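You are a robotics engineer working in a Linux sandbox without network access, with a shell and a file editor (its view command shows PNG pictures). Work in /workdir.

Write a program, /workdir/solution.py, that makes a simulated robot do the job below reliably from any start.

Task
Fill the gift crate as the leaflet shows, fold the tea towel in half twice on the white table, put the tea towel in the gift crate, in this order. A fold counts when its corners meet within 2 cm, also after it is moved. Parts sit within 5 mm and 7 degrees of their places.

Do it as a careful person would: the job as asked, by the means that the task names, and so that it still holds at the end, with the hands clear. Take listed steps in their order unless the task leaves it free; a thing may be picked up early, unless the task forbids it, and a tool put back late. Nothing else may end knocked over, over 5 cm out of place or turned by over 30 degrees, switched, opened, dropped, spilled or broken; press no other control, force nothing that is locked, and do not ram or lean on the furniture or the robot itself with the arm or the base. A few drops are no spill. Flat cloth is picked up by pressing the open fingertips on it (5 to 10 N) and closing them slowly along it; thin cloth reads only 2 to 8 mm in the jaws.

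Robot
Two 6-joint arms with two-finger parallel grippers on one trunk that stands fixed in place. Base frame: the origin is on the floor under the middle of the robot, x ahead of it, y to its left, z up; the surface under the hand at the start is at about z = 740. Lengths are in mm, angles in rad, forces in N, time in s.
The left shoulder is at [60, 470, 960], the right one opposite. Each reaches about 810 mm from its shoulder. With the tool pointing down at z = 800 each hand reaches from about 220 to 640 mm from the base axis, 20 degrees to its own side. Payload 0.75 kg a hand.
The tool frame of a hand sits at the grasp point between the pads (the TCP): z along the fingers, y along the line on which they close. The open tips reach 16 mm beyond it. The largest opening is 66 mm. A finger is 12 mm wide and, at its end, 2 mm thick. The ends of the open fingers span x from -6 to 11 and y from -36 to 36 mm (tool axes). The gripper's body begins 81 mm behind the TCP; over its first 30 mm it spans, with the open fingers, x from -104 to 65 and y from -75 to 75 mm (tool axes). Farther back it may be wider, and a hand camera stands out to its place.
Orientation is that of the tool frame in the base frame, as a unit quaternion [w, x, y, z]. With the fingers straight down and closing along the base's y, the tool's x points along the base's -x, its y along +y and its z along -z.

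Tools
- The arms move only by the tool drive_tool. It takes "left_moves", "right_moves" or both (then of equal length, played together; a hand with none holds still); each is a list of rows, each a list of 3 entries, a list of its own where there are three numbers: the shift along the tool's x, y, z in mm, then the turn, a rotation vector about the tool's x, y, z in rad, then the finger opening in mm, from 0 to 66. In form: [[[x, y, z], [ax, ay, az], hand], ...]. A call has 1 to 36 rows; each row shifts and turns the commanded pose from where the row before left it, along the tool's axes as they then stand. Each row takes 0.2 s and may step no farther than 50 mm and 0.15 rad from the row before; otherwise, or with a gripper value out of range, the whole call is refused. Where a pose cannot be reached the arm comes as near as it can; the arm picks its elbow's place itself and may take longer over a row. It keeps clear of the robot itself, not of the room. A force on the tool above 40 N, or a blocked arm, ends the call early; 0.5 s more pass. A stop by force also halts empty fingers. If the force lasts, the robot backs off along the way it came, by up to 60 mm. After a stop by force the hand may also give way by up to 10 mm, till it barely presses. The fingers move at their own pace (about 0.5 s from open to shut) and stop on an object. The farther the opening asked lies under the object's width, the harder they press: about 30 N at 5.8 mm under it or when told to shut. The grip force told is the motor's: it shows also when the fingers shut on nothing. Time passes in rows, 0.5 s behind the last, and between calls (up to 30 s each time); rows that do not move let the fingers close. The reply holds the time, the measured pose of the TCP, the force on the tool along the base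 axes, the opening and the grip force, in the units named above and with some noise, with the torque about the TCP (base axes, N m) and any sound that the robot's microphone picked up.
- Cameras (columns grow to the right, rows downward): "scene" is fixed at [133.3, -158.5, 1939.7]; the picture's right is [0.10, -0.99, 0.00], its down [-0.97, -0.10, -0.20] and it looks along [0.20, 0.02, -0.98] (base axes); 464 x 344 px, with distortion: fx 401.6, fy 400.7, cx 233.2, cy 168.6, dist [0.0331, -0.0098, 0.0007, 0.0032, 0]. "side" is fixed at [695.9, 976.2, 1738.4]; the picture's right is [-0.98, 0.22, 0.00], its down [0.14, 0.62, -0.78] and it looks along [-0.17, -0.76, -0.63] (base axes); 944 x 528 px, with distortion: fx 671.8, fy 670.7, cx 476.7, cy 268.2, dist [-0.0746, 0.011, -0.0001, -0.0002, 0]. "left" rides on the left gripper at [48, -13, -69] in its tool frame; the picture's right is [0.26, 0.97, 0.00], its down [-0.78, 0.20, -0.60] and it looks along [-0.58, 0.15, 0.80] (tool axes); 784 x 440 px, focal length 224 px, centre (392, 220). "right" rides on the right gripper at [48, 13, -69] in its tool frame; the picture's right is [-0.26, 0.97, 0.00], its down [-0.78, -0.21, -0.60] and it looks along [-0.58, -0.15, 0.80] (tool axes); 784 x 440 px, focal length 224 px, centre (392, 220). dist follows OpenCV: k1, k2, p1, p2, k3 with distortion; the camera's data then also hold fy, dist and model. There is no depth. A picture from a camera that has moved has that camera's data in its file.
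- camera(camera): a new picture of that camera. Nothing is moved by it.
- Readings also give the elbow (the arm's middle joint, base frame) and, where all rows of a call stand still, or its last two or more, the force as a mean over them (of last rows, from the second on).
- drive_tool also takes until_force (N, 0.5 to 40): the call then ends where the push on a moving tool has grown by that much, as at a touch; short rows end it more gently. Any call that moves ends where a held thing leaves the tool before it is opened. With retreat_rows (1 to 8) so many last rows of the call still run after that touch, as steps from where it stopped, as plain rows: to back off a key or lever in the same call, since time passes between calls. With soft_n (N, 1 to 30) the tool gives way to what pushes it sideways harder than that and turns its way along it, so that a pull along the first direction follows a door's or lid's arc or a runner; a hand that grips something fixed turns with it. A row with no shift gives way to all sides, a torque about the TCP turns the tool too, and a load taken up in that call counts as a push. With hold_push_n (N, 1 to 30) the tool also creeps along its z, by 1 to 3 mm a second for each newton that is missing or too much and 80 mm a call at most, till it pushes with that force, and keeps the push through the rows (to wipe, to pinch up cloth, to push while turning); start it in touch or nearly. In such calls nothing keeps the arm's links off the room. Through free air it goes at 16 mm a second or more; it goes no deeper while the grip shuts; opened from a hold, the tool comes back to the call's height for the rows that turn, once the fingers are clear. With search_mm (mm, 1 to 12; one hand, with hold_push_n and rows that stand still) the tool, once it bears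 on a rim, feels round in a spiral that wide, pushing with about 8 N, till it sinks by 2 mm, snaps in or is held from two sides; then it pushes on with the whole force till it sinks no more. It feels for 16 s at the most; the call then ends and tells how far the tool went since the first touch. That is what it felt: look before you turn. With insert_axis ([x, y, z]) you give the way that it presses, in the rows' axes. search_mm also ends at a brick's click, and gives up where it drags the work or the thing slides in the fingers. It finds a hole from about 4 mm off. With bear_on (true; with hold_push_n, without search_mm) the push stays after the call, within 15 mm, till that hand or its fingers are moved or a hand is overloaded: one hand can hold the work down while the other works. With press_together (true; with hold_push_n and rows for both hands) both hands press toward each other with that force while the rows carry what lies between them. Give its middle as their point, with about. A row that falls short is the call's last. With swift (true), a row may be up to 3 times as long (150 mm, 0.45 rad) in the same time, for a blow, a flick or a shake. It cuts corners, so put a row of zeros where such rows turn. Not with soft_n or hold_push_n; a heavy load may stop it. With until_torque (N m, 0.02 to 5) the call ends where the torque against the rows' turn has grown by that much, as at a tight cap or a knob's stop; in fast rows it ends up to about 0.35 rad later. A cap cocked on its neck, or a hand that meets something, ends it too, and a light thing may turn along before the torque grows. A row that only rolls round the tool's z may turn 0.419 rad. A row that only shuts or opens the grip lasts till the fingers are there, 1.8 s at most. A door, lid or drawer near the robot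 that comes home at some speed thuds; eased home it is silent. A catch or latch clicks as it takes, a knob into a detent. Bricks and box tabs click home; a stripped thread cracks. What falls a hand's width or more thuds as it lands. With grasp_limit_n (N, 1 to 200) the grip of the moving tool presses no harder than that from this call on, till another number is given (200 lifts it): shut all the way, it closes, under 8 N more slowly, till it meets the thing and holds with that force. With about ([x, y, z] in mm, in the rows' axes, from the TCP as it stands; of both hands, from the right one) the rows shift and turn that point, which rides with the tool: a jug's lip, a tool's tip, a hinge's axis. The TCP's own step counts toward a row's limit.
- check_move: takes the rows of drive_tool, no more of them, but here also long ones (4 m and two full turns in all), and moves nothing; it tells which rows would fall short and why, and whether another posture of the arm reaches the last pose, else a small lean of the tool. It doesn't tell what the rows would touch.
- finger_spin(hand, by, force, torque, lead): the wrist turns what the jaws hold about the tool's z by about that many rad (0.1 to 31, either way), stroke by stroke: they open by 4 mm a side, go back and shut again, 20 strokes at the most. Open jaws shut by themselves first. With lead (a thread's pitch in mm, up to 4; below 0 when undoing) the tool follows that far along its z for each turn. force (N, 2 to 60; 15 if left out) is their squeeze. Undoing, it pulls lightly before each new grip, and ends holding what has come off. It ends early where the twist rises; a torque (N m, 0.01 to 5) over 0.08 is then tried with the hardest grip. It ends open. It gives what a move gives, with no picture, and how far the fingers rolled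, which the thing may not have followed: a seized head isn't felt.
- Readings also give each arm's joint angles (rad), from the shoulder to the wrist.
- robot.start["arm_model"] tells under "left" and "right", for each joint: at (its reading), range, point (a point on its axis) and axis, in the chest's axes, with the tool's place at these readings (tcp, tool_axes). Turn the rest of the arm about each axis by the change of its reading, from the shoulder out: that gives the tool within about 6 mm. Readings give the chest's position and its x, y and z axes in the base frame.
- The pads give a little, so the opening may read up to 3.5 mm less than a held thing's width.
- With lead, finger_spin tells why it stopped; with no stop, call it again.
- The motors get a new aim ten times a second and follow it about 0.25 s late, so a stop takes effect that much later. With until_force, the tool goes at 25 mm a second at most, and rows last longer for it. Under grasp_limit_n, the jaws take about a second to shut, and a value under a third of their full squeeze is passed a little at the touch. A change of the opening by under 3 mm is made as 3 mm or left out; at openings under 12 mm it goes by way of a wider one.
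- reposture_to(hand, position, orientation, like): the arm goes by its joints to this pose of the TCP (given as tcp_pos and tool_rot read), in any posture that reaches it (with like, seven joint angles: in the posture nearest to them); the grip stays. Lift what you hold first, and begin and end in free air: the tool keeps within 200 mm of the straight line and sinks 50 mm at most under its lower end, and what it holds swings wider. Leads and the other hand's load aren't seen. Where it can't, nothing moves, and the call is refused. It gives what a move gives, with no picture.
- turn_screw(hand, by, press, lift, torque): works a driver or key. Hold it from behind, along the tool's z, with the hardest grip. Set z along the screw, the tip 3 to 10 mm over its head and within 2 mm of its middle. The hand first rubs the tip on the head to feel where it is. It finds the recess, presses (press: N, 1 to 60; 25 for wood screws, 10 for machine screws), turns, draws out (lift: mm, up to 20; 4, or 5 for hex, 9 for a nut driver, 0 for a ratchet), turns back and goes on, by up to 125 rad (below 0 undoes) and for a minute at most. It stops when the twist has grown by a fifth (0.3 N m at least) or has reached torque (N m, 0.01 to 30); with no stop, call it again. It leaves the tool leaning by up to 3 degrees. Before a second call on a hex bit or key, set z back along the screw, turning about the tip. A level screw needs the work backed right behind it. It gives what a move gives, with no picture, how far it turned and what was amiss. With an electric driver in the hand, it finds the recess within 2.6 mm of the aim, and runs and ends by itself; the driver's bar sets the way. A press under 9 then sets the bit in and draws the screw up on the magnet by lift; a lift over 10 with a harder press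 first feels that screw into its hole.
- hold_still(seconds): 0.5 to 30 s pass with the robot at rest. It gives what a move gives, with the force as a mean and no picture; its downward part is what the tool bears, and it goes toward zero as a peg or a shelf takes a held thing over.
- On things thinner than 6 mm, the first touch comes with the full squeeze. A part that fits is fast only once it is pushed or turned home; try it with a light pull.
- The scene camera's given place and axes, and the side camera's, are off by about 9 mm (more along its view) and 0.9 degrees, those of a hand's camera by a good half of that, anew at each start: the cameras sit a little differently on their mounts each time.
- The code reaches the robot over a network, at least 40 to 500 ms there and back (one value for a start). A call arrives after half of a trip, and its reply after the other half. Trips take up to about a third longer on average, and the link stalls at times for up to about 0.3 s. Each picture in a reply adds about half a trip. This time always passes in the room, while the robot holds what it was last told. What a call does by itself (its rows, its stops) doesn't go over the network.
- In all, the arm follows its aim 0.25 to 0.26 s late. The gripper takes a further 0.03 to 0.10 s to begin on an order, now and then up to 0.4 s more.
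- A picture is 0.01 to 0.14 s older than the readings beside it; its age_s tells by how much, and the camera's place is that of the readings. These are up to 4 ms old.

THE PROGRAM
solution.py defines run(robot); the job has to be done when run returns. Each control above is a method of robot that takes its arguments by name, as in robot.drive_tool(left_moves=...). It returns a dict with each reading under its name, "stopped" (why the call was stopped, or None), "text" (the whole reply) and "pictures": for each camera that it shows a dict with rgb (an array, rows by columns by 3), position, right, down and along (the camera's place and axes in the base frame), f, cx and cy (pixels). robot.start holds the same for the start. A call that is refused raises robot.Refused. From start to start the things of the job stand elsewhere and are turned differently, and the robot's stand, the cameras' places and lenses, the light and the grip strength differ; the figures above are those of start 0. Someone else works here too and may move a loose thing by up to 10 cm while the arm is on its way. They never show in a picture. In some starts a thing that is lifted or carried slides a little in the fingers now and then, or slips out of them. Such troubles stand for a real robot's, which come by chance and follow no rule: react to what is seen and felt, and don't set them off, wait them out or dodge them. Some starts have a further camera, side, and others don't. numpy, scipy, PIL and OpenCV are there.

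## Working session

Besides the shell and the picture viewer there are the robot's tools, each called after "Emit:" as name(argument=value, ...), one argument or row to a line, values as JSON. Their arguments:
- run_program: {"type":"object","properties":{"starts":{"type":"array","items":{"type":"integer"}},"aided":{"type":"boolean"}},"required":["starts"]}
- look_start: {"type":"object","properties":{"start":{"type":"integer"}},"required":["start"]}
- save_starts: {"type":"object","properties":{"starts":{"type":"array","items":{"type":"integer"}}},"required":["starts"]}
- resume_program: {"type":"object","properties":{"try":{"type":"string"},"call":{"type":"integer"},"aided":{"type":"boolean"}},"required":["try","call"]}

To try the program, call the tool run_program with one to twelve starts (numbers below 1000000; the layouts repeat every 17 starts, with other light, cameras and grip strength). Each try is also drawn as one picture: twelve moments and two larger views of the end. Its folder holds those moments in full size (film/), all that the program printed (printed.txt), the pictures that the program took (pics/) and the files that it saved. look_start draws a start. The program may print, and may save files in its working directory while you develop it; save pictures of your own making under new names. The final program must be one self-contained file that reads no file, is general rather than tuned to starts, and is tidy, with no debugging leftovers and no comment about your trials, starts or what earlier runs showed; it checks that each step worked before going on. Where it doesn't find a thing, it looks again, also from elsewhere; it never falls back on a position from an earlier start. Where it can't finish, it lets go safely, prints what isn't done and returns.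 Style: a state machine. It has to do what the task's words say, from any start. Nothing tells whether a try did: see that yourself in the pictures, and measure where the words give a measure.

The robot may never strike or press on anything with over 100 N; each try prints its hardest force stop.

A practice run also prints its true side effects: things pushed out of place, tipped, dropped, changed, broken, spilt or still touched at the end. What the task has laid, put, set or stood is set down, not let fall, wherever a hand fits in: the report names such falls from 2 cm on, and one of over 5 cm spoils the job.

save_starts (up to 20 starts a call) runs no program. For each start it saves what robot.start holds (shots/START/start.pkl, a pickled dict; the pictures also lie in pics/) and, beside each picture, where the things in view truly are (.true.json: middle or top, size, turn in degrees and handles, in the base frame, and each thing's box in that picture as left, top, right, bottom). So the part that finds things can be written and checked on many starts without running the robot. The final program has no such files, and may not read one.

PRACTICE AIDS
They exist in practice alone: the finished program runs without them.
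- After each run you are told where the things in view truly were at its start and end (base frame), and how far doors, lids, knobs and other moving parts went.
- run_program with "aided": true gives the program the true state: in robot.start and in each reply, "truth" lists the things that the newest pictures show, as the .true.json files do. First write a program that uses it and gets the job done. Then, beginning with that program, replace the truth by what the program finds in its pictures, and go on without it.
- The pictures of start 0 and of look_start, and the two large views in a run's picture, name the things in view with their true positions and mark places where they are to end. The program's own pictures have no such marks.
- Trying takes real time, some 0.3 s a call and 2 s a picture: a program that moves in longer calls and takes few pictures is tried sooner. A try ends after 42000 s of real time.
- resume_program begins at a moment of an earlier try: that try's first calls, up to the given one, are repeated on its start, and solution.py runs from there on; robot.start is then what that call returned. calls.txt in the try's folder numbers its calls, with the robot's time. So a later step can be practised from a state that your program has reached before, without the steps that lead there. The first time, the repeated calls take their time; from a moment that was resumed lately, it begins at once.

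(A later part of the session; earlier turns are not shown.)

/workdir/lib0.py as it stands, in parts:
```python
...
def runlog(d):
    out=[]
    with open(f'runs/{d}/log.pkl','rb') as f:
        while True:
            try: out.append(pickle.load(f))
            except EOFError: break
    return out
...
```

Emit:
run_program(
  starts=[6,23,40,57,74,91],
  aided=true,
)

```text
start 6: the program ran to its end; ended at 134 s after 84 calls; force stops 0; side effects: tea towel is still touched; picture: runs/021_start6/film.png
truly, at the start (base frame, mm): gift crate middle [618.0, -385.0, 760.0], turned -56.0 degrees; crate divider middle [406.0, 348.0, 767.0], turned 161.0 degrees; rhubarb sauce jar middle [390.0, -142.0, 768.0], turned -9.0 degrees; chia jam jar middle [606.0, 75.0, 768.0], turned -43.0 degrees; maple syrup jar middle [626.0, -142.0, 768.0], turned -131.0 degrees; chutney jar middle [513.0, -124.0, 768.0], turned 68.0 degrees; jam spoon middle [646.0, 442.0, 804.0], turned -105.0 degrees; syrup dipper middle [632.0, 388.0, 800.0], turned -105.0 degrees; tea towel middle [456.0, 157.0, 759.0], its own corners [[571.0, 124.0, 741.0], [517.0, 190.0, 741.0], [313.0, 144.0, 741.0], [440.0, 207.0, 782.0]], 19% lying open; white table top [580.0, 50.0, 740.0], turned 90.0 degrees; gift crate top [592.0, -402.0, 746.0], turned 124.0 degrees; slotted block middle [406.0, 348.0, 749.0], turned -109.0 degrees
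truly, at the end (base frame, mm): gift crate middle [618.0, -385.0, 760.0], turned -56.0 degrees; crate divider middle [406.0, 348.0, 767.0], turned 161.0 degrees; rhubarb sauce jar middle [390.0, -142.0, 768.0], turned -9.0 degrees; chia jam jar middle [606.0, 75.0, 768.0], turned -43.0 degrees; maple syrup jar middle [626.0, -142.0, 768.0], turned -131.0 degrees; chutney jar middle [513.0, -124.0, 768.0], turned 68.0 degrees; jam spoon middle [646.0, 442.0, 804.0], turned -105.0 degrees; syrup dipper middle [632.0, 388.0, 800.0], turned -105.0 degrees; tea towel middle [356.0, 38.0, 770.0], its own corners [[410.0, -123.0, 779.0], [242.0, -69.0, 702.0], [353.0, 181.0, 854.0], [380.0, 68.0, 741.0]], 31% lying open; white table top [580.0, 50.0, 740.0], turned 90.0 degrees; gift crate top [592.0, -402.0, 746.0], turned 124.0 degrees; slotted block middle [406.0, 348.0, 749.0], turned -109.0 degrees; spoon holder middle [639.0, 415.0, 760.0], turned -105.0 degrees; gift crate leaflet middle [786.0, 121.0, 873.0], turned -90.0 degrees
began 22:06:52
ended 22:21:27 real 875 cpu 14 sim 132.7

start 23: the program ran to its end; ended at 43 s after 35 calls; force stops 1, the hardest at 40 N; side effects: tea towel is still touched; picture: runs/021_start23/film.png
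truly, at the start (base frame, mm): gift crate middle [618.0, -385.0, 760.0], turned -56.0 degrees; crate divider middle [406.0, 348.0, 767.0], turned 161.0 degrees; rhubarb sauce jar middle [390.0, -142.0, 768.0], turned -9.0 degrees; chia jam jar middle [606.0, 75.0, 768.0], turned -43.0 degrees; maple syrup jar middle [626.0, -142.0, 768.0], turned -131.0 degrees; chutney jar middle [513.0, -124.0, 768.0], turned 68.0 degrees; jam spoon middle [646.0, 442.0, 804.0], turned -105.0 degrees; syrup dipper middle [632.0, 388.0, 800.0], turned -105.0 degrees; tea towel middle [456.0, 157.0, 759.0], its own corners [[571.0, 124.0, 741.0], [517.0, 190.0, 741.0], [313.0, 144.0, 741.0], [440.0, 207.0, 782.0]], 19% lying open; white table top [580.0, 50.0, 740.0], turned 90.0 degrees; gift crate top [593.0, -402.0, 746.0], turned 124.0 degrees
truly, at the end (base frame, mm): gift crate middle [618.0, -385.0, 760.0], turned -56.0 degrees; crate divider middle [406.0, 348.0, 767.0], turned 161.0 degrees; rhubarb sauce jar middle [390.0, -142.0, 768.0], turned -9.0 degrees; chia jam jar middle [606.0, 75.0, 768.0], turned -43.0 degrees; maple syrup jar middle [626.0, -142.0, 768.0], turned -131.0 degrees; chutney jar middle [513.0, -124.0, 768.0], turned 68.0 degrees; jam spoon middle [646.0, 442.0, 804.0], turned -105.0 degrees; syrup dipper middle [632.0, 388.0, 800.0], turned -105.0 degrees; tea towel middle [453.0, 158.0, 759.0], its own corners [[572.0, 125.0, 741.0], [517.0, 190.0, 741.0], [311.0, 150.0, 741.0], [437.0, 209.0, 777.0]], 19% lying open; white table top [580.0, 50.0, 740.0], turned 90.0 degrees; gift crate top [593.0, -402.0, 746.0], turned 124.0 degrees; slotted block middle [406.0, 348.0, 749.0], turned -109.0 degrees; spoon holder middle [639.0, 415.0,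 760.0], turned -105.0 degrees; gift crate leaflet middle [786.0, 121.0, 873.0], turned -90.0 degrees
began 22:06:52
ended 22:09:20 real 148 cpu 10 sim 42.6

start 40: the program ran to its end; ended at 135 s after 95 calls; force stops 0; side effects: tea towel is still touched; picture: runs/021_start40/film.png
truly, at the start (base frame, mm): gift crate middle [618.0, -385.0, 760.0], turned -56.0 degrees; crate divider middle [406.0, 348.0, 767.0], turned 161.0 degrees; rhubarb sauce jar middle [390.0, -142.0, 768.0], turned -9.0 degrees; chia jam jar middle [606.0, 75.0, 768.0], turned -43.0 degrees; maple syrup jar middle [626.0, -142.0, 768.0], turned -131.0 degrees; chutney jar middle [513.0, -124.0, 768.0], turned 68.0 degrees; jam spoon middle [646.0, 442.0, 804.0], turned -105.0 degrees; syrup dipper middle [632.0, 388.0, 800.0], turned -105.0 degrees; tea towel middle [456.0, 157.0, 759.0], its own corners [[571.0, 124.0, 741.0], [517.0, 190.0, 741.0], [313.0, 144.0, 741.0], [440.0, 207.0, 782.0]], 19% lying open; white table top [580.0, 50.0, 740.0], turned 90.0 degrees; gift crate top [592.0, -402.0, 746.0], turned 124.0 degrees; slotted block middle [406.0, 348.0, 749.0], turned -109.0 degrees
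truly, at the end (base frame, mm): gift crate middle [618.0, -385.0, 760.0], turned -56.0 degrees; crate divider middle [406.0, 348.0, 767.0], turned 161.0 degrees; rhubarb sauce jar middle [390.0, -142.0, 768.0], turned -9.0 degrees; chia jam jar middle [606.0, 75.0, 768.0], turned -43.0 degrees; maple syrup jar middle [626.0, -142.0, 768.0], turned -131.0 degrees; chutney jar middle [513.0, -124.0, 768.0], turned 68.0 degrees; jam spoon middle [646.0, 442.0, 804.0], turned -105.0 degrees; syrup dipper middle [632.0, 388.0, 800.0], turned -105.0 degrees; tea towel middle [301.0, -2.0, 765.0], its own corners [[175.0, -11.0, 806.0], [320.0, -41.0, 741.0], [329.0, 22.0, 754.0], [319.0, 49.0, 744.0]], 19% lying open; white table top [580.0, 50.0, 740.0], turned 90.0 degrees; gift crate top [592.0, -402.0, 746.0], turned 124.0 degrees; slotted block middle [406.0, 348.0, 749.0], turned -109.0 degrees
began 22:06:52
ended 22:19:59 real 787 cpu 15 sim 134.0

start 57: the program ran to its end; ended at 125 s after 97 calls; force stops 0; side effects: tea towel is still touched; picture: runs/021_start57/film.png
truly, at the start (base frame, mm): gift crate middle [618.0, -385.0, 760.0], turned -56.0 degrees; crate divider middle [406.0, 348.0, 767.0], turned 161.0 degrees; rhubarb sauce jar middle [390.0, -142.0, 768.0], turned -9.0 degrees; chia jam jar middle [606.0, 75.0, 768.0], turned -43.0 degrees; maple syrup jar middle [626.0, -142.0, 768.0], turned -131.0 degrees; chutney jar middle [513.0, -124.0, 768.0], turned 68.0 degrees; jam spoon middle [646.0, 442.0, 804.0], turned -105.0 degrees; syrup dipper middle [632.0, 388.0, 800.0], turned -105.0 degrees; tea towel middle [456.0, 157.0, 759.0], its own corners [[571.0, 124.0, 741.0], [517.0, 190.0, 741.0], [313.0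, 144.0, 741.0], [440.0, 207.0, 782.0]], 19% lying open; white table top [580.0, 50.0, 740.0], turned 90.0 degrees; gift crate top [592.0, -402.0, 746.0], turned 124.0 degrees
truly, at the end (base frame, mm): gift crate middle [618.0, -385.0, 760.0], turned -56.0 degrees; crate divider middle [406.0, 348.0, 767.0], turned 161.0 degrees; rhubarb sauce jar middle [390.0, -142.0, 768.0], turned -9.0 degrees; chia jam jar middle [606.0, 75.0, 768.0], turned -43.0 degrees; maple syrup jar middle [626.0, -142.0, 768.0], turned -131.0 degrees; chutney jar middle [513.0, -124.0, 768.0], turned 68.0 degrees; jam spoon middle [646.0, 442.0, 804.0], turned -105.0 degrees; syrup dipper middle [632.0, 388.0, 800.0], turned -105.0 degrees; tea towel middle [256.0, -43.0, 738.0], its own corners [[192.0, 8.0, 769.0], [291.0, -59.0, 741.0], [246.0, -119.0, 556.0], [261.0, -46.0, 713.0]], 16% lying open; white table top [580.0, 50.0, 740.0], turned 90.0 degrees; gift crate top [592.0, -402.0, 746.0], turned 124.0 degrees; slotted block middle [406.0, 348.0, 749.0], turned -109.0 degrees
began 22:06:52
ended 22:19:57 real 785 cpu 15 sim 124.2

start 74: the program ran to its end; ended at 366 s after 209 calls; force stops 0; side effects: none; picture: runs/021_start74/film.png
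truly, at the start (base frame, mm): gift crate middle [618.0, -385.0, 760.0], turned -56.0 degrees; crate divider middle [406.0, 348.0, 767.0], turned 161.0 degrees; rhubarb sauce jar middle [390.0, -142.0, 768.0], turned -9.0 degrees; chia jam jar middle [606.0, 75.0, 768.0], turned -43.0 degrees; maple syrup jar middle [626.0, -142.0, 768.0], turned -131.0 degrees; chutney jar middle [513.0, -124.0, 768.0], turned 68.0 degrees; jam spoon middle [646.0, 442.0, 804.0], turned -105.0 degrees; syrup dipper middle [632.0, 388.0, 800.0], turned -105.0 degrees; tea towel middle [456.0, 157.0, 759.0], its own corners [[571.0, 124.0, 741.0], [517.0, 190.0, 741.0], [313.0, 144.0, 741.0], [440.0, 207.0, 782.0]], 19% lying open; white table top [580.0, 50.0, 740.0], turned 90.0 degrees; gift crate top [592.0, -402.0, 746.0], turned 124.0 degrees; slotted block middle [406.0, 348.0, 749.0], turned -109.0 degrees
truly, at the end (base frame, mm): gift crate middle [618.0, -385.0, 760.0], turned -56.0 degrees; crate divider middle [406.0, 348.0, 767.0], turned 161.0 degrees; rhubarb sauce jar middle [390.0, -142.0, 768.0], turned -9.0 degrees; chia jam jar middle [606.0, 75.0, 768.0], turned -43.0 degrees; maple syrup jar middle [626.0, -142.0, 768.0], turned -131.0 degrees; chutney jar middle [513.0, -124.0, 768.0], turned 68.0 degrees; jam spoon middle [646.0, 442.0, 804.0], turned -105.0 degrees; syrup dipper middle [632.0, 388.0, 800.0], turned -105.0 degrees; tea towel middle [501.0, 81.0, 747.0], its own corners [[616.0, -38.0, 741.0], [561.0, 205.0, 741.0], [536.0, 184.0, 741.0], [594.0, -28.0, 751.0]], 40% lying open; white table top [580.0, 50.0, 740.0], turned 90.0 degrees; gift crate top [592.0, -402.0, 746.0], turned 124.0 degrees; slotted block middle [406.0, 348.0,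 749.0], turned -109.0 degrees; gift crate leaflet middle [786.0, 121.0, 873.0], turned -90.0 degrees; spoon holder middle [639.0, 415.0, 760.0], turned -105.0 degrees
truly, parts that move: light switch rocker turns from -7 (shut) to 7 (open) degrees: 7 at the start, 7 to 7 on the way, 7 at the end
began 22:06:50
ended 22:46:56 real 2406 cpu 22 sim 365.4

start 91: the program ran to its end; ended at 125 s after 87 calls; force stops 0; side effects: tea towel is still touched; picture: runs/021_start91/film.png
truly, at the start (base frame, mm): gift crate middle [618.0, -385.0, 760.0], turned -56.0 degrees; crate divider middle [406.0, 348.0, 767.0], turned 161.0 degrees; rhubarb sauce jar middle [390.0, -142.0, 768.0], turned -9.0 degrees; chia jam jar middle [606.0, 75.0, 768.0], turned -43.0 degrees; maple syrup jar middle [626.0, -142.0, 768.0], turned -131.0 degrees; chutney jar middle [513.0, -124.0, 768.0], turned 68.0 degrees; jam spoon middle [646.0, 442.0, 804.0], turned -105.0 degrees; syrup dipper middle [632.0, 388.0, 800.0], turned -105.0 degrees; tea towel middle [456.0, 157.0, 759.0], its own corners [[571.0, 124.0, 741.0], [517.0, 190.0, 741.0], [313.0, 144.0, 741.0], [440.0, 207.0, 782.0]], 19% lying open; white table top [580.0, 50.0, 740.0], turned 90.0 degrees; gift crate top [592.0, -402.0, 746.0], turned 124.0 degrees; slotted block middle [406.0, 348.0, 749.0], turned -109.0 degrees
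truly, at the end (base frame, mm): gift crate middle [618.0, -385.0, 760.0], turned -56.0 degrees; crate divider middle [406.0, 348.0, 767.0], turned 161.0 degrees; rhubarb sauce jar middle [390.0, -142.0, 768.0], turned -9.0 degrees; chia jam jar middle [606.0, 75.0, 768.0], turned -43.0 degrees; maple syrup jar middle [626.0, -142.0, 768.0], turned -131.0 degrees; chutney jar middle [513.0, -124.0, 768.0], turned 68.0 degrees; jam spoon middle [646.0, 442.0, 804.0], turned -105.0 degrees; syrup dipper middle [632.0, 388.0, 800.0], turned -105.0 degrees; tea towel middle [339.0, 72.0, 1032.0], its own corners [[310.0, 67.0, 798.0], [291.0, 138.0, 904.0], [328.0, 86.0, 1219.0], [309.0, 114.0, 1028.0]], 7% lying open; white table top [580.0, 50.0, 740.0], turned 90.0 degrees; gift crate top [592.0, -402.0, 746.0], turned 124.0 degrees
began 22:06:50
ended 22:19:05 real 735 cpu 14 sim 123.7
```

```bash
cd /workdir; grep -v ' rec \| off \|route\|crate\|search\|acquire' runs/021_start74/dbg.txt | cut -c1-260 | sed 's/  */ /g; s/\. / /g; s/\.\]/]/g'
```

```text
[0 0s] == SURVEY
[4 4s] places [-29.9 -4.3] [-22.2 -5.3] [-26.6 -2.3] [-23.9 -2.2] [-22.2 -3.2] [-32.1 -2.3] [-31.1 -2.8] [238 493] [667.18 120.92] [424.15 150.3 740 ]
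[25 33s] places [-6 0.1] [-5.2 -1.7] [-5.2 -0.8] [-5.8 -1.7] [-4.9 -1.2] [-5.4 0.2] [-5.1 -0.1] [259 499] [689.82 121.4 ] [446.27 153.47 740 ]
[25 33s] == NEXT_PART
[25 33s] == MAKE_ROOM
[25 33s] site [299 100 740] 30.0 66.0
[25 33s] == LIFT_TOWEL
[29 40s] end [301 163 742] [571 124 741] [517 190 741] [313 144 741] [440 207 782]
[29 40s] pinch ('left', array([327., 163., 743]), 25, 14)
[32 46s] pinched (6.9, array([-1., 3., -1]), np.float64(22.7))
[34 48s] lifted [5.9] [573 125 741] [517 190 741] [325 156 783] [424 211 763]
[35 50s] drew [3.0] [452 154 958] | [574 128 741] [517 190 741] [450 152 970] [460 229 785]
[35 50s] == TAKE_DIAGONAL
[36 54s] drew [3.0] [ 350 61 1327] | [415 48 928] [369 76 999] [ 344 73 1323] [ 389 125 1179]
[38 57s] lowest [377 44 958] 0 true [ 26 17 -29]
[40 59s] lowest [384 52 959] 1.57 true [ 19 11 -29]
[42 62s] lowest [384 52 959] 1.99 true [ 19 10 -28]
[44 64s] lowest [384 54 959] 2.82 true [ 19 9 -27]
[48 69s] caught 2.0 [418 74 939] [ 385 89 1006] [ 342 73 1329] [ 383 135 1190]
[48 69s] span 382.19
[49 74s] drew [3.0, 1.7] [351 177 876] [ 350 -56 1062] | [ 367 -58 1039] [376 -81 948] [346 183 885] [370 57 741]
[51 77s] == TAKE_DIAGONAL
[52 80s] drew [1.7] [ 350 61 1326] | [ 367 67 1309] [ 310 44 1192] [390 45 925] [358 84 971]
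[54 82s] lowest [363 71 956] 0 true [ 38 -37 -30]
[56 84s] lowest [346 88 961] 3.12 true [ 52 -52 -35]
[58 86s] lowest [351 73 960] 8.25 true [ 45 -34 -34]
[60 90s] lowest [352 70 958] 8.22 true [ 36 -37 -30]
[64 93s] caught 1.7 [ 367 69 1310] [ 321 28 1195] [402 39 926] [368 12 976]
[64 93s] span 374.51
[65 99s] drew [1.7, 1.7] [ 349 179 1062] [350 -55 875] | [359 -44 847] [415 95 763] [ 347 154 1012] [ 375 150 1020]
[67 102s] == TAKE_DIAGONAL
[68 105s] drew [1.7] [ 351 61 1326] | [ 288 25 1009] [ 411 64 1020] [ 354 36 1284] [ 386 48 1298]
[70 106s] lowest [ 368 51 1036] 0 true [-75 -22 -28]
[72 108s] lowest [ 324 16 1015] 17.12 true [-32 12 -6]
[74 111s] lowest [ 312 10 1022] 21.22 true [-20 18 -13]
[76 113s] lowest [ 301 19 1026] 8.7 true [ -9 8 -16]
[80 117s] caught 1.7 [ 312 38 1011] [ 412 66 1022] [ 354 35 1287] [ 386 47 1300]
[80 117s] span 314.93
[81 121s] drew [1.7, 1.7] [351 166 884] [ 350 -47 1053] | [ 357 -38 1040] [326 22 893] [335 140 837] [378 146 837]
[83 125s] == TAKE_DIAGONAL
[84 128s] drew [1.7] [ 352 61 1327] | [ 361 74 1325] [ 348 87 1169] [404 115 939] [ 334 26 1011]
[86 129s] lowest [398 97 966] 0 true [ 2 -1 -28]
[88 131s] lowest [394 99 969] 2.9 true [ 7 -2 -31]
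[90 134s] lowest [392 102 968] 4.62 true [ 10 -5 -30]
[92 137s] lowest [389 105 973] 6.13 true [ 10 -11 -37]
[96 140s] caught 1.7 [ 361 75 1325] [ 352 85 1168] [392 95 937] [ 331 30 1009]
[96 140s] span 364.8
[97 146s] drew [1.7, 1.7] [ 350 178 1062] [350 -55 877] | [358 -49 864] [350 103 774] [ 340 195 1043] [ 381 162 1015]
[99 150s] == TAKE_DIAGONAL
[100 153s] drew [1.7] [ 351 60 1329] | [329 19 935] [338 116 995] [ 344 60 1302] [ 367 81 1174]
[102 154s] lowest [374 46 947] 0 true [-37 -30 -13]
[104 156s] lowest [344 9 952] 1.4 true [ -7 8 -18]
[106 158s] lowest [351 13 949] 4.04 true [-14 3 -15]
[108 162s] lowest [351 11 951] 6.06 true [-14 5 -17]
[112 165s] caught 1.7 [341 5 950] [327 114 996] [ 344 59 1302] [ 371 68 1173]
[112 165s] span 385.51
[112 165s] == TAKE_EDGE
[113 171s] drew [1.7, 1.7] [ 576 332 1043] [ 575 -30 1044] | [ 562 -41 1054] [541 78 827] [ 561 346 1026] [603 202 925]
[115 176s] drew [1.7, 1.7] [300 329 860] [298 -28 859] | [295 -36 879] [445 97 741] [283 345 846] [377 252 745]
[117 178s] drew [1.7, 1.7] [339 274 785] [298 -28 839] | [295 -36 859] [445 96 741] [320 289 775] [372 246 741]
[120 182s] corner left True [7 2] -178 true [-11 8 1]
[120 182s] pinch ('left', array([426., 87., 743]), -43, 14)
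[124 193s] pinched (8.6, array([4., 0., 0]), np.float64(11.9))
[126 195s] lifted [1.7] [295 -37 856] [453 98 754] [330 301 746] [372 245 741]
[126 195s] == SPREAD
[127 200s] drew [1.7, 1.7] [ 429 223 1108] [ 428 -20 1108] | [ 418 -32 1120] [ 456 234 1098] [449 256 748] [454 -17 758]
[128 202s] drew [1.7, 1.7] [ 589 221 1150] [ 590 -21 1148] | [ 575 -34 1153] [ 616 232 1150] [622 228 784] [595 -51 798]
[130 208s] drew [1.7, 1.7] [290 220 855] [289 -20 854] | [286 -28 874] [313 233 844] [557 246 745] [544 -40 746]
[131 210s] drew [1.7, 1.7] [376 220 760] [375 -21 759] | [373 -26 780] [393 233 746] [557 246 745] [544 -40 746]
[132 217s] == FIRST_FOLD
[134 218s] corner left True [16 -3] -138 true [ 2 -1 5]
[136 220s] corner right True [ 6 11] 137 true [-1 -1 6]
[136 220s] pinch ('left', array([533., 227., 743]), -3, 14) ('right', array([524., -18., 744]), 13, 41)
[141 234s] pinched (4.0, array([ 4., 1., -0]), np.float64(11.0)) (2.0, array([3., 1., 2]), np.float64(8.8))
[144 235s] lifted [1.7, 2.0] [407 -43 743] [408 229 744] [547 228 782] [534 -35 755]
[145 238s] drew [1.7, 2.0] [447 227 938] [448 -26 937] | [370 -61 785] [424 208 786] [461 228 949] [453 -35 913]
[146 241s] drew [1.7, 2.0] [ 559 226 1149] [ 559 -26 1147] | [517 -61 767] [627 205 763] [ 562 222 1163] [ 579 -31 1131]
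[148 247s] drew [1.7, 2.0] [288 227 883] [288 -25 882] | [525 -79 741] [572 213 741] [298 221 895] [299 -37 862]
[149 247s] corner left True [ 31 -35] -139 true [30 -2 1]
[150 247s] corner right True [ 54 -13] 137 true [-40 -16 1]
[152 255s] drew [1.7, 2.0] [519 200 750] [542 -50 753] | [526 -77 743] [572 212 741] [533 201 762] [553 -67 757]
[155 256s] before release [525 -77 743] [572 212 741] [533 201 762] [550 -69 757] [520.05 201.26 740 ] [541.05 -53.88 740 ]
[158 258s] folded [526 -78 741] [572 212 741] [544 206 754] [558 -76 757]
[158 258s] == SECOND_FOLD
[162 268s] STOP stopped in row 13 (right hand): the held thing left the tool; the commanded pose is now the measured one
[164 270s] TRIAL right ('push', 60, 39, 21, 8) 0 lean 34 gap 35.83 13.9 3.2 [14 7 3] width 3.3 z [ 5 29]
[172 282s] TRIAL left ('pinch', 18, 21, 21, 18) 0 lean 21 gap 26.19 0.0 18.7 [4 2 1] width 0.0 z [ 1 17]
[179 299s] TRIAL right ('pinch', 60, 39, 21, 7) 0 lean 41 gap 25.16 5.6 8.5 [-3 7 2] width 5.0 z [10 41]
[186 316s] TRIAL left ('pinch', 60, 16, 21, 10) 0 lean 21 gap 21.19 5.3 10.6 [-0 -7 -0] width 3.3 z [26 42]
[193 332s] TRIAL right ('pinch', 30, 24, 21, 7) 0 lean 41 gap 45.62 0.0 11.7 [2 2 3] width 0.0 z [ 5 14]
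[200 345s] TRIAL left ('pinch', 60, 39, 21, 18) 0 lean 28 gap 23.45 4.0 15.8 [4 1 0] width 3.6 z [44 47]
[202 349s] TRIAL trouble the hands cannot get there
[207 362s] TRIAL left ('pinch', 30, 24, 21, 18) 0 lean 21 gap 16.64 6.6 18.4 [ 2 -1 0] width 4.0 z [30 42]
```

```bash
cd /workdir; for s in 6 23 40 57 91; do echo "--- $s"; grep -v ' rec \| off \|route\|crate\|search\|acquire\|places\|==' runs/021_start$s/dbg.txt | cut -c1-230 | sed 's/  */ /g; s/\. / /g; s/\.\]/]/g; s/\[ /[/g'; done
```

```text
--- 6
[25 34s] site [299 100 740] 36.0 66.0
[29 40s] end [310 160 742] [571 124 741] [517 190 741] [313 144 741] [440 207 782]
[29 40s] pinch ('left', array([336., 162., 743]), 25, 14)
[32 52s] pinched (7.5, array([-0., -0., 0]), np.float64(20.8))
[34 53s] lifted [3.1] [574 125 741] [517 190 741] [323 149 766] [428 211 770]
[35 56s] drew [3.1] [454 151 958] | [576 128 741] [517 190 741] [442 140 955] [488 244 815]
[36 60s] drew [3.1] [351 60 1328] | [378 -8 942] [441 87 1033] [352 62 1307] [387 102 1177]
[38 62s] lowest [402 28 968] 0 true [-14 -20 -24]
[40 64s] lowest [407 41 962] 7.3 true [-21 -34 -17]
[42 67s] lowest [388 27 963] 10.03 true [7 -14 -17]
[44 70s] lowest [384 33 963] 9.57 true [-14 -10 -18]
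[48 74s] caught 1.4 [397 47 950] [427 123 1040] [348 65 1313] [370 115 1185]
[48 74s] span 377.31
[49 79s] drew [3.1, 1.4] [351 178 877] [351 -57 1062] | [351 -52 1048] [364 -79 907] [341 192 868] [370 61 741]
[52 86s] drew [1.4] [350 61 1327] | [352 73 1319] [339 55 1164] [393 91 928] [345 138 999]
[54 87s] lowest [383 86 959] 0 true [15 -14 -30]
[56 89s] lowest [394 76 958] 0.09 true [-0 -2 -29]
[58 92s] lowest [389 85 958] 3.55 true [7 0 -29]
[60 95s] lowest [393 86 957] 3.97 true [6 -8 -27]
[64 99s] caught 1.7 [352 74 1320] [338 50 1166] [405 77 930] [367 113 1003]
[64 99s] span 380.56
[65 104s] drew [1.7, 1.4] [351 178 1064] [351 -56 876] | [351 -53 862] [332 75 749] [353 186 1041] [421 194 857]
[68 110s] drew [1.7] [350 61 1327] | [411 13 918] [306 128 998] [362 65 1305] [430 79 1138]
[70 112s] lowest [420 17 943] 0 true [-10 5 -26]
[72 114s] lowest [426 23 941] 1.83 true [-12 -2 -24]
[74 116s] lowest [415 17 942] 3.88 true [-2 3 -24]
[76 119s] lowest [414 15 942] 4.9 true [-1 3 -24]
[80 127s] caught 1.4 [428 23 921] [281 112 999] [363 63 1308] [427 88 1140]
[80 127s] span 398.03
[81 133s] TROUBLE TAKE_DIAGONAL it has left the fingers
--- 23
[25 31s] site [302 100 740] 33.0 69.0
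[29 37s] end [304 172 742] [571 124 741] [517 190 741] [313 144 741] [440 207 782]
[29 37s] pinch ('left', array([330., 168., 743]), 25, 14)
[32 43s] STOP stopped in row 8 (left hand): the force on the tool passed its limit at 40 N (the readings are from after the stop); the commanded pose is now the measured one
[32 43s] TROUBLE LIFT_TOWEL stopped in row 8 (left hand): the force on the tool passed its limit at 40 N (the readings are from after the stop); the commanded pose is now the measured one
--- 40
[25 34s] site [302 100 740] 30.0 66.0
[29 40s] end [304 166 742] [571 124 741] [517 190 741] [313 144 741] [440 207 782]
[29 40s] pinch ('left', array([330., 164., 743]), 25, 14)
[32 48s] pinched (12.5, array([-2., 3., -2]), np.float64(22.3))
[34 49s] lifted [3.1] [574 126 741] [517 190 741] [314 156 783] [424 218 766]
[35 52s] drew [3.1] [454 153 959] | [574 130 741] [517 190 741] [438 149 972] [451 211 788]
[36 55s] drew [3.1] [349 60 1328] | [352 -11 931] [440 39 1018] [339 75 1315] [357 93 1170]
[38 58s] lowest [374 44 947] 0 true [-24 -44 -15]
[40 60s] lowest [359 24 951] 2.8 true [-2 -28 -18]
[42 63s] lowest [346 15 951] 8.13 true [10 -19 -17]
[44 66s] lowest [344 9 955] 10.09 true [11 -13 -20]
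[48 70s] caught 1.6 [342 -1 936] [434 53 1023] [338 76 1320] [358 97 1175]
[48 70s] span 382.44
[49 75s] drew [3.1, 1.6] [350 179 876] [350 -57 1063] | [337 -75 1061] [435 -68 878] [337 195 883] [366 39 761]
[52 81s] drew [1.6] [350 59 1326] | [346 46 1304] [406 81 1146] [269 94 932] [350 138 1023]
[54 83s] lowest [319 35 941] 0 true [-36 67 -9]
[56 85s] lowest [279 111 951] 0.1 true [-7 -10 -18]
[58 88s] lowest [280 103 952] 6.39 true [-3 -0 -19]
[60 91s] lowest [280 105 955] 6.19 true [-1 -2 -22]
[64 95s] caught 2.1 [346 47 1306] [407 71 1147] [276 78 929] [357 120 1020]
[64 95s] span 388.19
[65 100s] drew [2.1, 1.6] [349 178 1061] [351 -57 878] | [343 -79 880] [349 70 748] [373 185 1041] [346 200 848]
[68 106s] drew [2.1] [349 59 1324] | [346 -22 889] [415 55 968] [369 71 1309] [329 65 1126]
[70 108s] lowest [377 42 885] 0 true [-28 -53 3]
[72 110s] lowest [335 -9 907] 0.73 true [3 -2 -19]
[74 112s] lowest [326 -14 911] 4.38 true [14 3 -22]
[76 116s] lowest [322 -11 912] 2.02 true [18 3 -23]
[80 120s] caught 2.1 [333 -5 888] [429 35 973] [370 70 1312] [327 61 1129]
[80 120s] span 421.31
[81 122s] drew [2.1, 2.1] [357 91 1298] [337 -4 932] | [338 -7 910] [420 104 941] [378 102 1283] [335 103 1099]
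[83 125s] drew [2.1, 2.1] [236 7 1170] [180 -3 824] | [175 -12 807] [292 -7 813] [261 15 1159] [225 52 973]
[85 126s] drew [2.1, 2.1] [244 -18 1173] [180 -3 824] | [175 -12 807] [288 -26 814] [271 -11 1164] [235 43 979]
[92 134s] TROUBLE TAKE_EDGE a corner is not to be seen
--- 57
[25 32s] site [299 100 740] 33.0 69.0
[29 38s] end [307 166 742] [571 124 741] [517 190 741] [313 144 741] [440 207 782]
[29 38s] pinch ('left', array([333., 166., 743]), 25, 14)
[33 45s] STOP stopped in row 8 (left hand): the held thing left the tool; the commanded pose is now the measured one
[34 46s] pinched (3.0, array([0., 0., -1]), np.float64(6.0))
[36 47s] lifted [3.0] [573 125 741] [517 190 741] [309 162 775] [425 208 774]
[37 50s] drew [3.0] [454 154 967] | [575 127 741] [517 190 741] [429 154 964] [499 243 844]
[38 54s] drew [3.0] [345 65 1336] | [410 51 942] [417 119 1027] [350 78 1311] [397 122 1205]
[40 56s] lowest [383 42 980] 0 true [20 4 -37]
[42 58s] lowest [380 41 978] 2.79 true [24 6 -34]
[44 60s] lowest [384 42 974] 6.24 true [19 5 -29]
[46 63s] lowest [385 53 968] 10.33 true [0 1 -24]
[50 67s] caught 1.9 [414 72 947] [409 135 1034] [349 79 1316] [411 118 1212]
[50 67s] span 379.07
[51 71s] drew [3.0, 1.9] [352 175 882] [352 -60 1062] | [361 -54 1031] [383 -56 911] [348 199 877] [397 31 770]
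[54 77s] drew [1.9] [355 55 1326] | [368 72 1307] [415 34 1186] [351 141 964] [430 33 1020]
[56 79s] lowest [407 94 990] 0 true [-55 45 -25]
[58 81s] lowest [349 140 984] 1.35 true [2 1 -18]
[60 83s] lowest [350 139 986] 4.73 true [1 2 -20]
[62 85s] lowest [350 141 988] 4.65 true [1 0 -22]
[66 88s] caught 1.5 [368 73 1310] [412 33 1187] [379 137 965] [423 31 1022]
[66 88s] span 348.32
[67 93s] drew [1.5, 1.9] [349 178 1069] [349 -58 878] | [350 -56 848] [364 63 741] [349 201 1072] [389 209 786]
[70 99s] drew [1.5] [346 64 1334] | [382 -9 876] [390 89 987] [347 79 1311] [389 31 1058]
[72 101s] lowest [406 28 892] 0 true [-23 -44 -15]
[74 102s] lowest [358 -18 913] 1.48 true [31 5 -35]
[76 105s] lowest [368 -14 907] 5.32 true [14 -1 -29]
[78 108s] lowest [369 -16 906] 1.92 true [14 1 -28]
[82 111s] caught 1.5 [398 -1 880] [377 112 992] [347 77 1314] [401 39 1061]
[82 111s] span 440.51
[83 113s] drew [1.5, 1.5] [352 95 1308] [381 -11 926] | [399 -4 898] [367 160 963] [350 106 1286] [430 83 1035]
[85 116s] drew [1.5, 1.5] [233 -31 1151] [194 5 801] | [195 5 768] [323 -47 813] [237 -17 1127] [270 -65 876]
[87 117s] drew [1.5, 1.5] [239 -51 1158] [194 5 801] | [196 3 768] [296 -79 813] [243 -36 1135] [262 -86 882]
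[94 124s] TROUBLE TAKE_EDGE a corner is not to be seen
--- 91
[25 34s] site [299 100 740] 36.0 66.0
[29 41s] end [313 160 742] [571 124 741] [517 190 741] [313 144 741] [440 207 782]
[29 41s] pinch ('left', array([339., 163., 743]), 25, 14)
[32 48s] pinched (3.4, array([0., -2., -1]), np.float64(14.5))
[34 49s] lifted [3.4] [573 125 741] [517 190 741] [338 149 765] [427 212 774]
[35 52s] drew [3.4] [455 151 958] | [575 128 741] [517 190 741] [452 136 937] [464 243 831]
[36 56s] drew [3.6] [348 60 1328] | [401 10 948] [391 78 1035] [338 42 1318] [374 103 1184]
[38 59s] lowest [417 19 975] 0 true [-13 -3 -25]
[40 61s] lowest [396 2 974] 0.79 true [6 14 -23]
[42 63s] lowest [388 -2 977] 4.82 true [14 18 -26]
[44 66s] lowest [386 -0 979] 2.53 true [16 17 -27]
[48 70s] caught 1.9 [410 17 954] [395 81 1042] [336 43 1324] [373 101 1189]
[48 70s] span 366.51
[49 74s] drew [3.4, 1.9] [348 176 876] [350 -58 1062] | [351 -50 1034] [341 -73 958] [330 167 860] [366 49 755]
[52 80s] drew [1.9] [353 58 1326] | [361 81 1311] [335 55 1171] [371 23 908] [432 121 986]
[54 82s] lowest [342 49 944] 0 true [29 -34 -34]
[56 84s] lowest [369 11 938] 1.29 true [-2 7 -28]
[58 87s] lowest [367 15 937] 4.09 true [-0 4 -27]
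[60 90s] lowest [365 14 935] 6.2 true [-9 10 -25]
[64 98s] caught 1.9 [363 82 1312] [335 52 1172] [368 0 910] [409 97 981]
[64 98s] span 403.17
[65 100s] drew [1.9, 1.9] [367 17 938] [352 45 1269] | [361 65 1250] [317 38 1117] [376 25 921] [398 78 944]
[68 106s] drew [1.9] [325 76 1231] | [327 55 794] [278 119 900] [328 87 1216] [305 110 1024]
[70 108s] lowest [328 74 1162] 0 true [-18 -3 -366]
[72 110s] lowest [6 -210 1363] 85.61 true [306 274 -567]
[74 113s] lowest [333 69 1181] 0 true [-24 -0 -384]
[76 115s] lowest [-30 -233 1374] 84.97 true [338 302 -577]
[78 117s] lowest [335 67 1177] 0 true [-25 -0 -379]
[80 119s] lowest [-93 -275 1375] 74.69 true [403 342 -577]
[82 121s] lowest [334 68 1179] 0 true [-24 -1 -381]
[84 124s] lowest [-77 -271 1377] 78.23 true [387 338 -579]
[84 124s] TROUBLE TAKE_DIAGONAL the fingers do not catch it
```

```bash
cd /workdir && python3 - <<'E'
import lib0
for s,n in ((40,81),(57,83),(91,65),(6,81),(23,32)):
    L=lib0.runlog('runs/021_start%d'%s) if True else 0
    for e in L:
        if e[0]==n: print(s,e[1],e[3].get('stopped'),'\n',e[3]['text'][:700],'\n')
E
ls runs/021_start57/film | head -20; cat lib0.py | head -30
```

```text
00_0s.png
01_8s.png
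02_20s.png
03_35s.png
04_47s.png
05_60s.png
06_73s.png
07_85s.png
08_99s.png
09_113s.png
10_123s.png
11_125s.png
import pickle, json, glob, numpy as np, cv2
def load(s):
    st=pickle.load(open(f'shots/{s}/start.pkl','rb'))
    th={}
    for f in sorted(glob.glob(f'shots/{s}/pics/*.true.json')):
        for t in json.load(open(f))['things']:
            th[t['name']+('_top' if 'top' in t else '')]=t
    return st,th
def save(n,im): cv2.imwrite(n,np.ascontiguousarray(im[...,::-1]) if im.ndim==3 else im)
def grid(ims,nc):
    h=max(i.shape[0] for i in ims);w=max(i.shape[1] for i in ims)
    nr=(len(ims)+nc-1)//nc
    o=np.zeros((h*nr,w*nc,3),np.uint8)
    for k,i in enumerate(ims):
        if i.ndim==2: i=np.dstack([i]*3)
        o[k//nc*h:k//nc*h+i.shape[0],k%nc*w:k%nc*w+i.shape[1]]=i
    return o
def runlog(d):
    out=[]
    with open(f'runs/{d}/log.pkl','rb') as f:
        while True:
            try: out.append(pickle.load(f))
            except EOFError: break
    return out
def views(d):
    "pictures with the last readings: list of (n, cam, pic, readings)"
    out=[];last=None
    for n,name,kw,r,t in runlog(d):
        if 'left_tcp_pos' in r: last=r
        for c,p in r['pictures'].items():Traceback (most recent call last):
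  File "<stdin>", line 3, in <module>
  File "/workdir/lib0.py", line 20, in runlog
    with open(f'runs/{d}/log.pkl','rb') as f:
         ~~~~^^^^^^^^^^^^^^^^^^^^^^^^^^
FileNotFoundError: [Errno 2] No such file or directory: 'runs/runs/021_start40/log.pkl'
```

View /workdir/runs/021_start57/film.png

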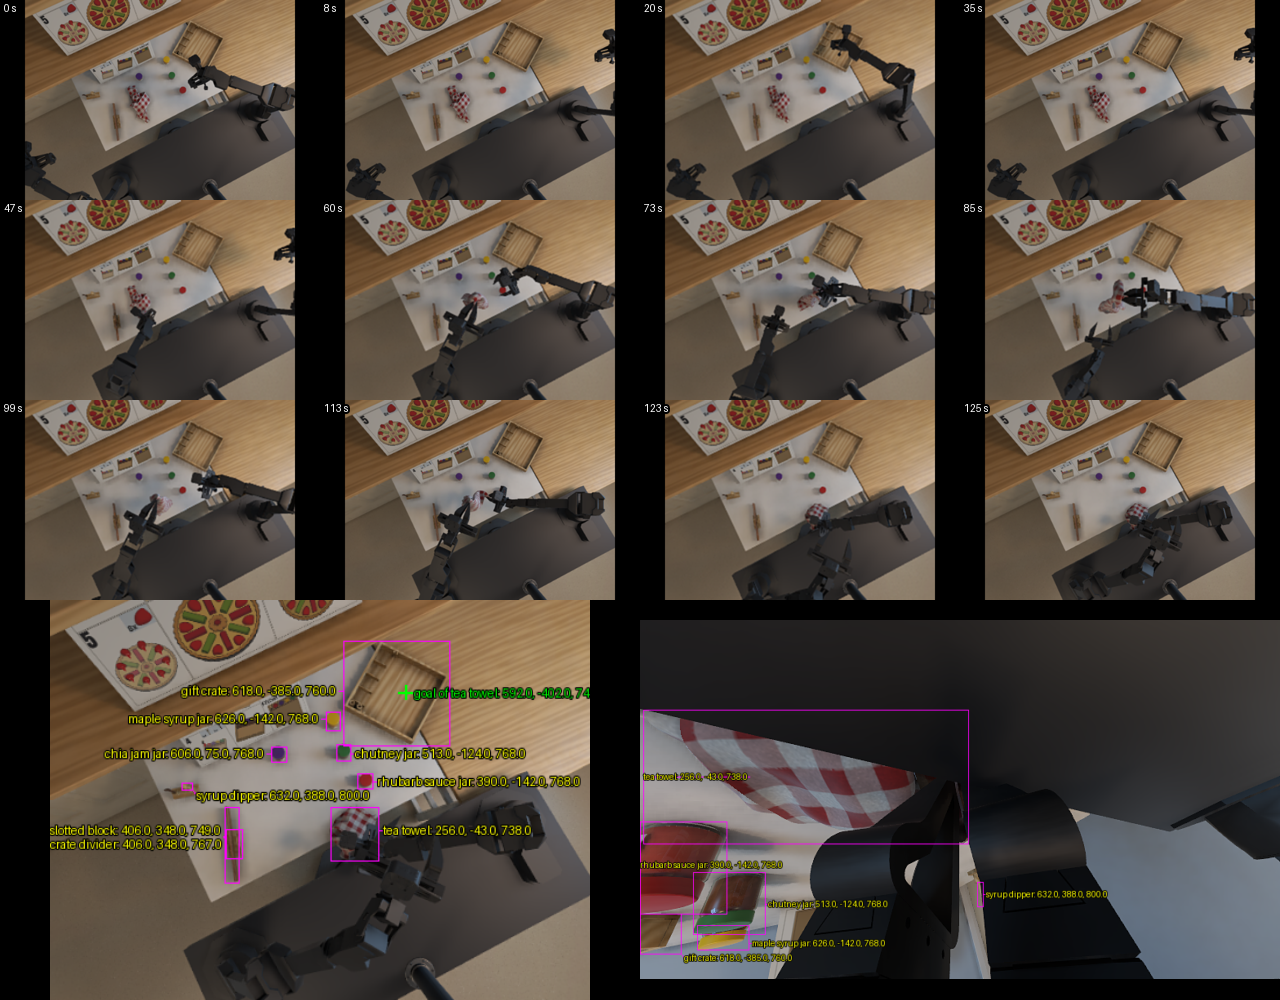

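```bash
cd /workdir && python3 - <<'E'
import lib0
for s,n in ((40,81),(57,83),(91,65),(6,81),(23,32)):
    L=lib0.runlog('021_start%d'%s)
    for e in L:
        if e[0]==n: print(s,e[1],len(list(e[2].values())[0]),e[3].get('stopped'),'\n',' | '.join(l for l in e[3]['text'].split('\n') if not any(k in l for k in ('rot','moment','elbow','chest')))[:900],'\n')
E
```

```text
40 drive_tool 22 None 
 time_s: 121.7 | left_tcp_pos: [350.0, 98.6, 1311.5] | left_force: [3.3, -4.4, 2.0] | left_width: 2.1 | left_grasp_force: 24.2 | left_joint angles: [0.911, -0.154, 0.0, 1.304, -0.01, 0.813, 0.094] | right_tcp_pos: [336.0, -17.1, 945.9] | right_force: [-0.1, 1.1, -2.2] | right_width: 2.1 | right_grasp_force: 24.0 | right_joint angles: [1.089, 0.234, 0.0, 1.963, -1.548, 0.175, 1.801] | right hand out of reach, approached as far as the arm can: row 2 (row 2: the arm can't take that pose from this posture; short by 7.0 mm and 0.035 rad) | left joints allow a turn about the tool's z of: [3.142, -2.967] | right joints allow a turn about the tool's z of: [1.222, -4.887] 

57 drive_tool 22 None 
 time_s: 112.9 | left_tcp_pos: [345.7, 100.7, 1321.0] | left_force: [2.1, -3.6, 3.3] | left_width: 1.5 | left_grasp_force: 29.8 | left_joint angles: [0.918, -0.164, 0.0, 1.292, -0.019, 0.819, 0.113] | right_tcp_pos: [380.8, -23.7, 939.5] | right_force: [-0.1, 0.3, -1.8] | right_width: 1.5 | right_grasp_force: 29.8 | right_joint angles: [1.005, 0.297, 0.0, 1.894, -1.515, 0.157, 1.749] | right hand out of reach, approached as far as the arm can: row 2 (row 2: the arm can't take that pose from this posture; short by 6.0 mm and 0.035 rad) | left joints allow a turn about the tool's z of: [3.142, -2.967] | right joints allow a turn about the tool's z of: [1.396, -4.887] 

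91 drive_tool 16 None 
 time_s: 100.0 | left_tcp_pos: [361.6, 24.0, 950.1] | left_force: [1.2, -0.4, -2.0] | left_width: 1.9 | left_grasp_force: 4.2 | left_joint angles: [0.906, 0.25, 0.0, 1.923, 1.414, 0.195, -1.555] | left hand out of reach, approached as far as the arm can: row 2 (row 2: the arm can't take that pose from this posture; short by 11.0 mm and 0.175 rad) | right_tcp_pos: [348.5, 30.6, 1285.6] | right_force: [2.4, 6.2, 2.1] | right_width: 1.9 | right_grasp_force: 32.9 | right_joint angles: [1.028, 0.145, 0.0, 1.103, 0.101, 0.618, 0.194] | left joints allow a turn about the tool's z of: [1.571, -4.712] | right joints allow a turn about the tool's z of: [2.793, -3.142] 

6 drive_tool 16 None 
 time_s: 132.7 | left_tcp_pos: [352.7, 174.2, 890.9] | left_force: [0.6, -1.3, 1.7] | left_width: 1.7 | left_grasp_force: 32.4 | left_joint angles: [0.798, 0.134, 0.0, 2.047, -0.023, 0.595, -0.017] | right_tcp_pos: [347.8, -57.6, 1080.5] | right_force: [2.4, 2.2, 0.1] | right_width: 0.0 | right_grasp_force: 25.3 | right_joint angles: [0.939, 0.168, 0.0, 1.368, 0.066, 1.114, 0.433] | left joints allow a turn about the tool's z of: [2.967, -2.967] | right joints allow a turn about the tool's z of: [2.618, -3.491] 

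23 drive_tool 10 stopped in row 8 (left hand): the force on the tool passed its limit at 40 N (the readings are from after the stop); the commanded pose is now the measured one 
 time_s: 42.6 | left_tcp_pos: [334.1, 165.9, 757.7] | left_force: [0.1, 1.1, 4.9] | left_width: 20.6 | left_grasp_force: 2.7 | left_joint angles: [0.958, 0.548, 0.0, 1.922, -0.419, 0.654, 1.73] | right_tcp_pos: [286.3, -691.0, 987.8] | right_force: [1.3, -0.8, 0.1] | right_width: 65.9 | right_grasp_force: 0.1 | right_joint angles: [-0.812, -0.122, 0.0, 1.955, 0.063, 1.292, -0.466] | left joints allow a turn about the tool's z of: [4.712, -1.222] | stops so far: 1, the hardest at 40 N | stopped in row 8 (left hand): the force on the tool passed its limit at 40 N (the readings are from after the stop); the commanded pose is now the measured one 
```

```bash
cd /workdir; cat show.py; ls runs/021_start74/im | tr '\n' ' ' | sed 's/.png//g' | cut -c200-1500; python3 show.py 021_start74 3 0.6 38-38 102-102 120-120 134-134 136-136 143-143 149-151 154-158
```

```text
"show.py run ncols scale pat1 pat2 ... : grid of logged pictures"
import sys;from lib0 import *
run,nc,k=sys.argv[1],int(sys.argv[2]),float(sys.argv[3]);ims=[]
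for p in sys.argv[4:]:
    if '_start' in p: run=p;continue
    fs=sorted(glob.glob(f'runs/{run}/im/*.png'))
    a,_,c=p.partition(':');lo,_,hi=a.partition('-');hi=hi or lo
    for f in fs:
        n=f.split('/')[-1]
        if int(lo)<=int(n.split('_')[0])<=int(hi) and c in n:
            im=rd(f);im=np.clip(im*min(2,200/np.percentile(im,90)),0,255).astype(np.uint8);im=up(im,k*440/im.shape[0]);cv2.putText(im,n[:-4],(3,15),0,.5,(255,255,0),1);ims.append(im)
save('tmp/a.png',grid(ims,nc))
ht 044_right 046_right 048_right 054_left 056_left 058_left 060_left 062_left 064_left 070_right 072_right 074_right 076_right 078_right 080_right 086_left 088_left 090_left 092_left 094_left 096_left 102_right 104_right 106_right 108_right 110_right 112_right 114_scene 116_scene 120_left 126_left 129_scene 134_left 136_right 143_left 144_right 147_scene 149_left 150_right 151_scene 154_left 155_right 157_left 158_right 164_right 172_left 179_right 186_left 193_right 200_left 207_left 
```

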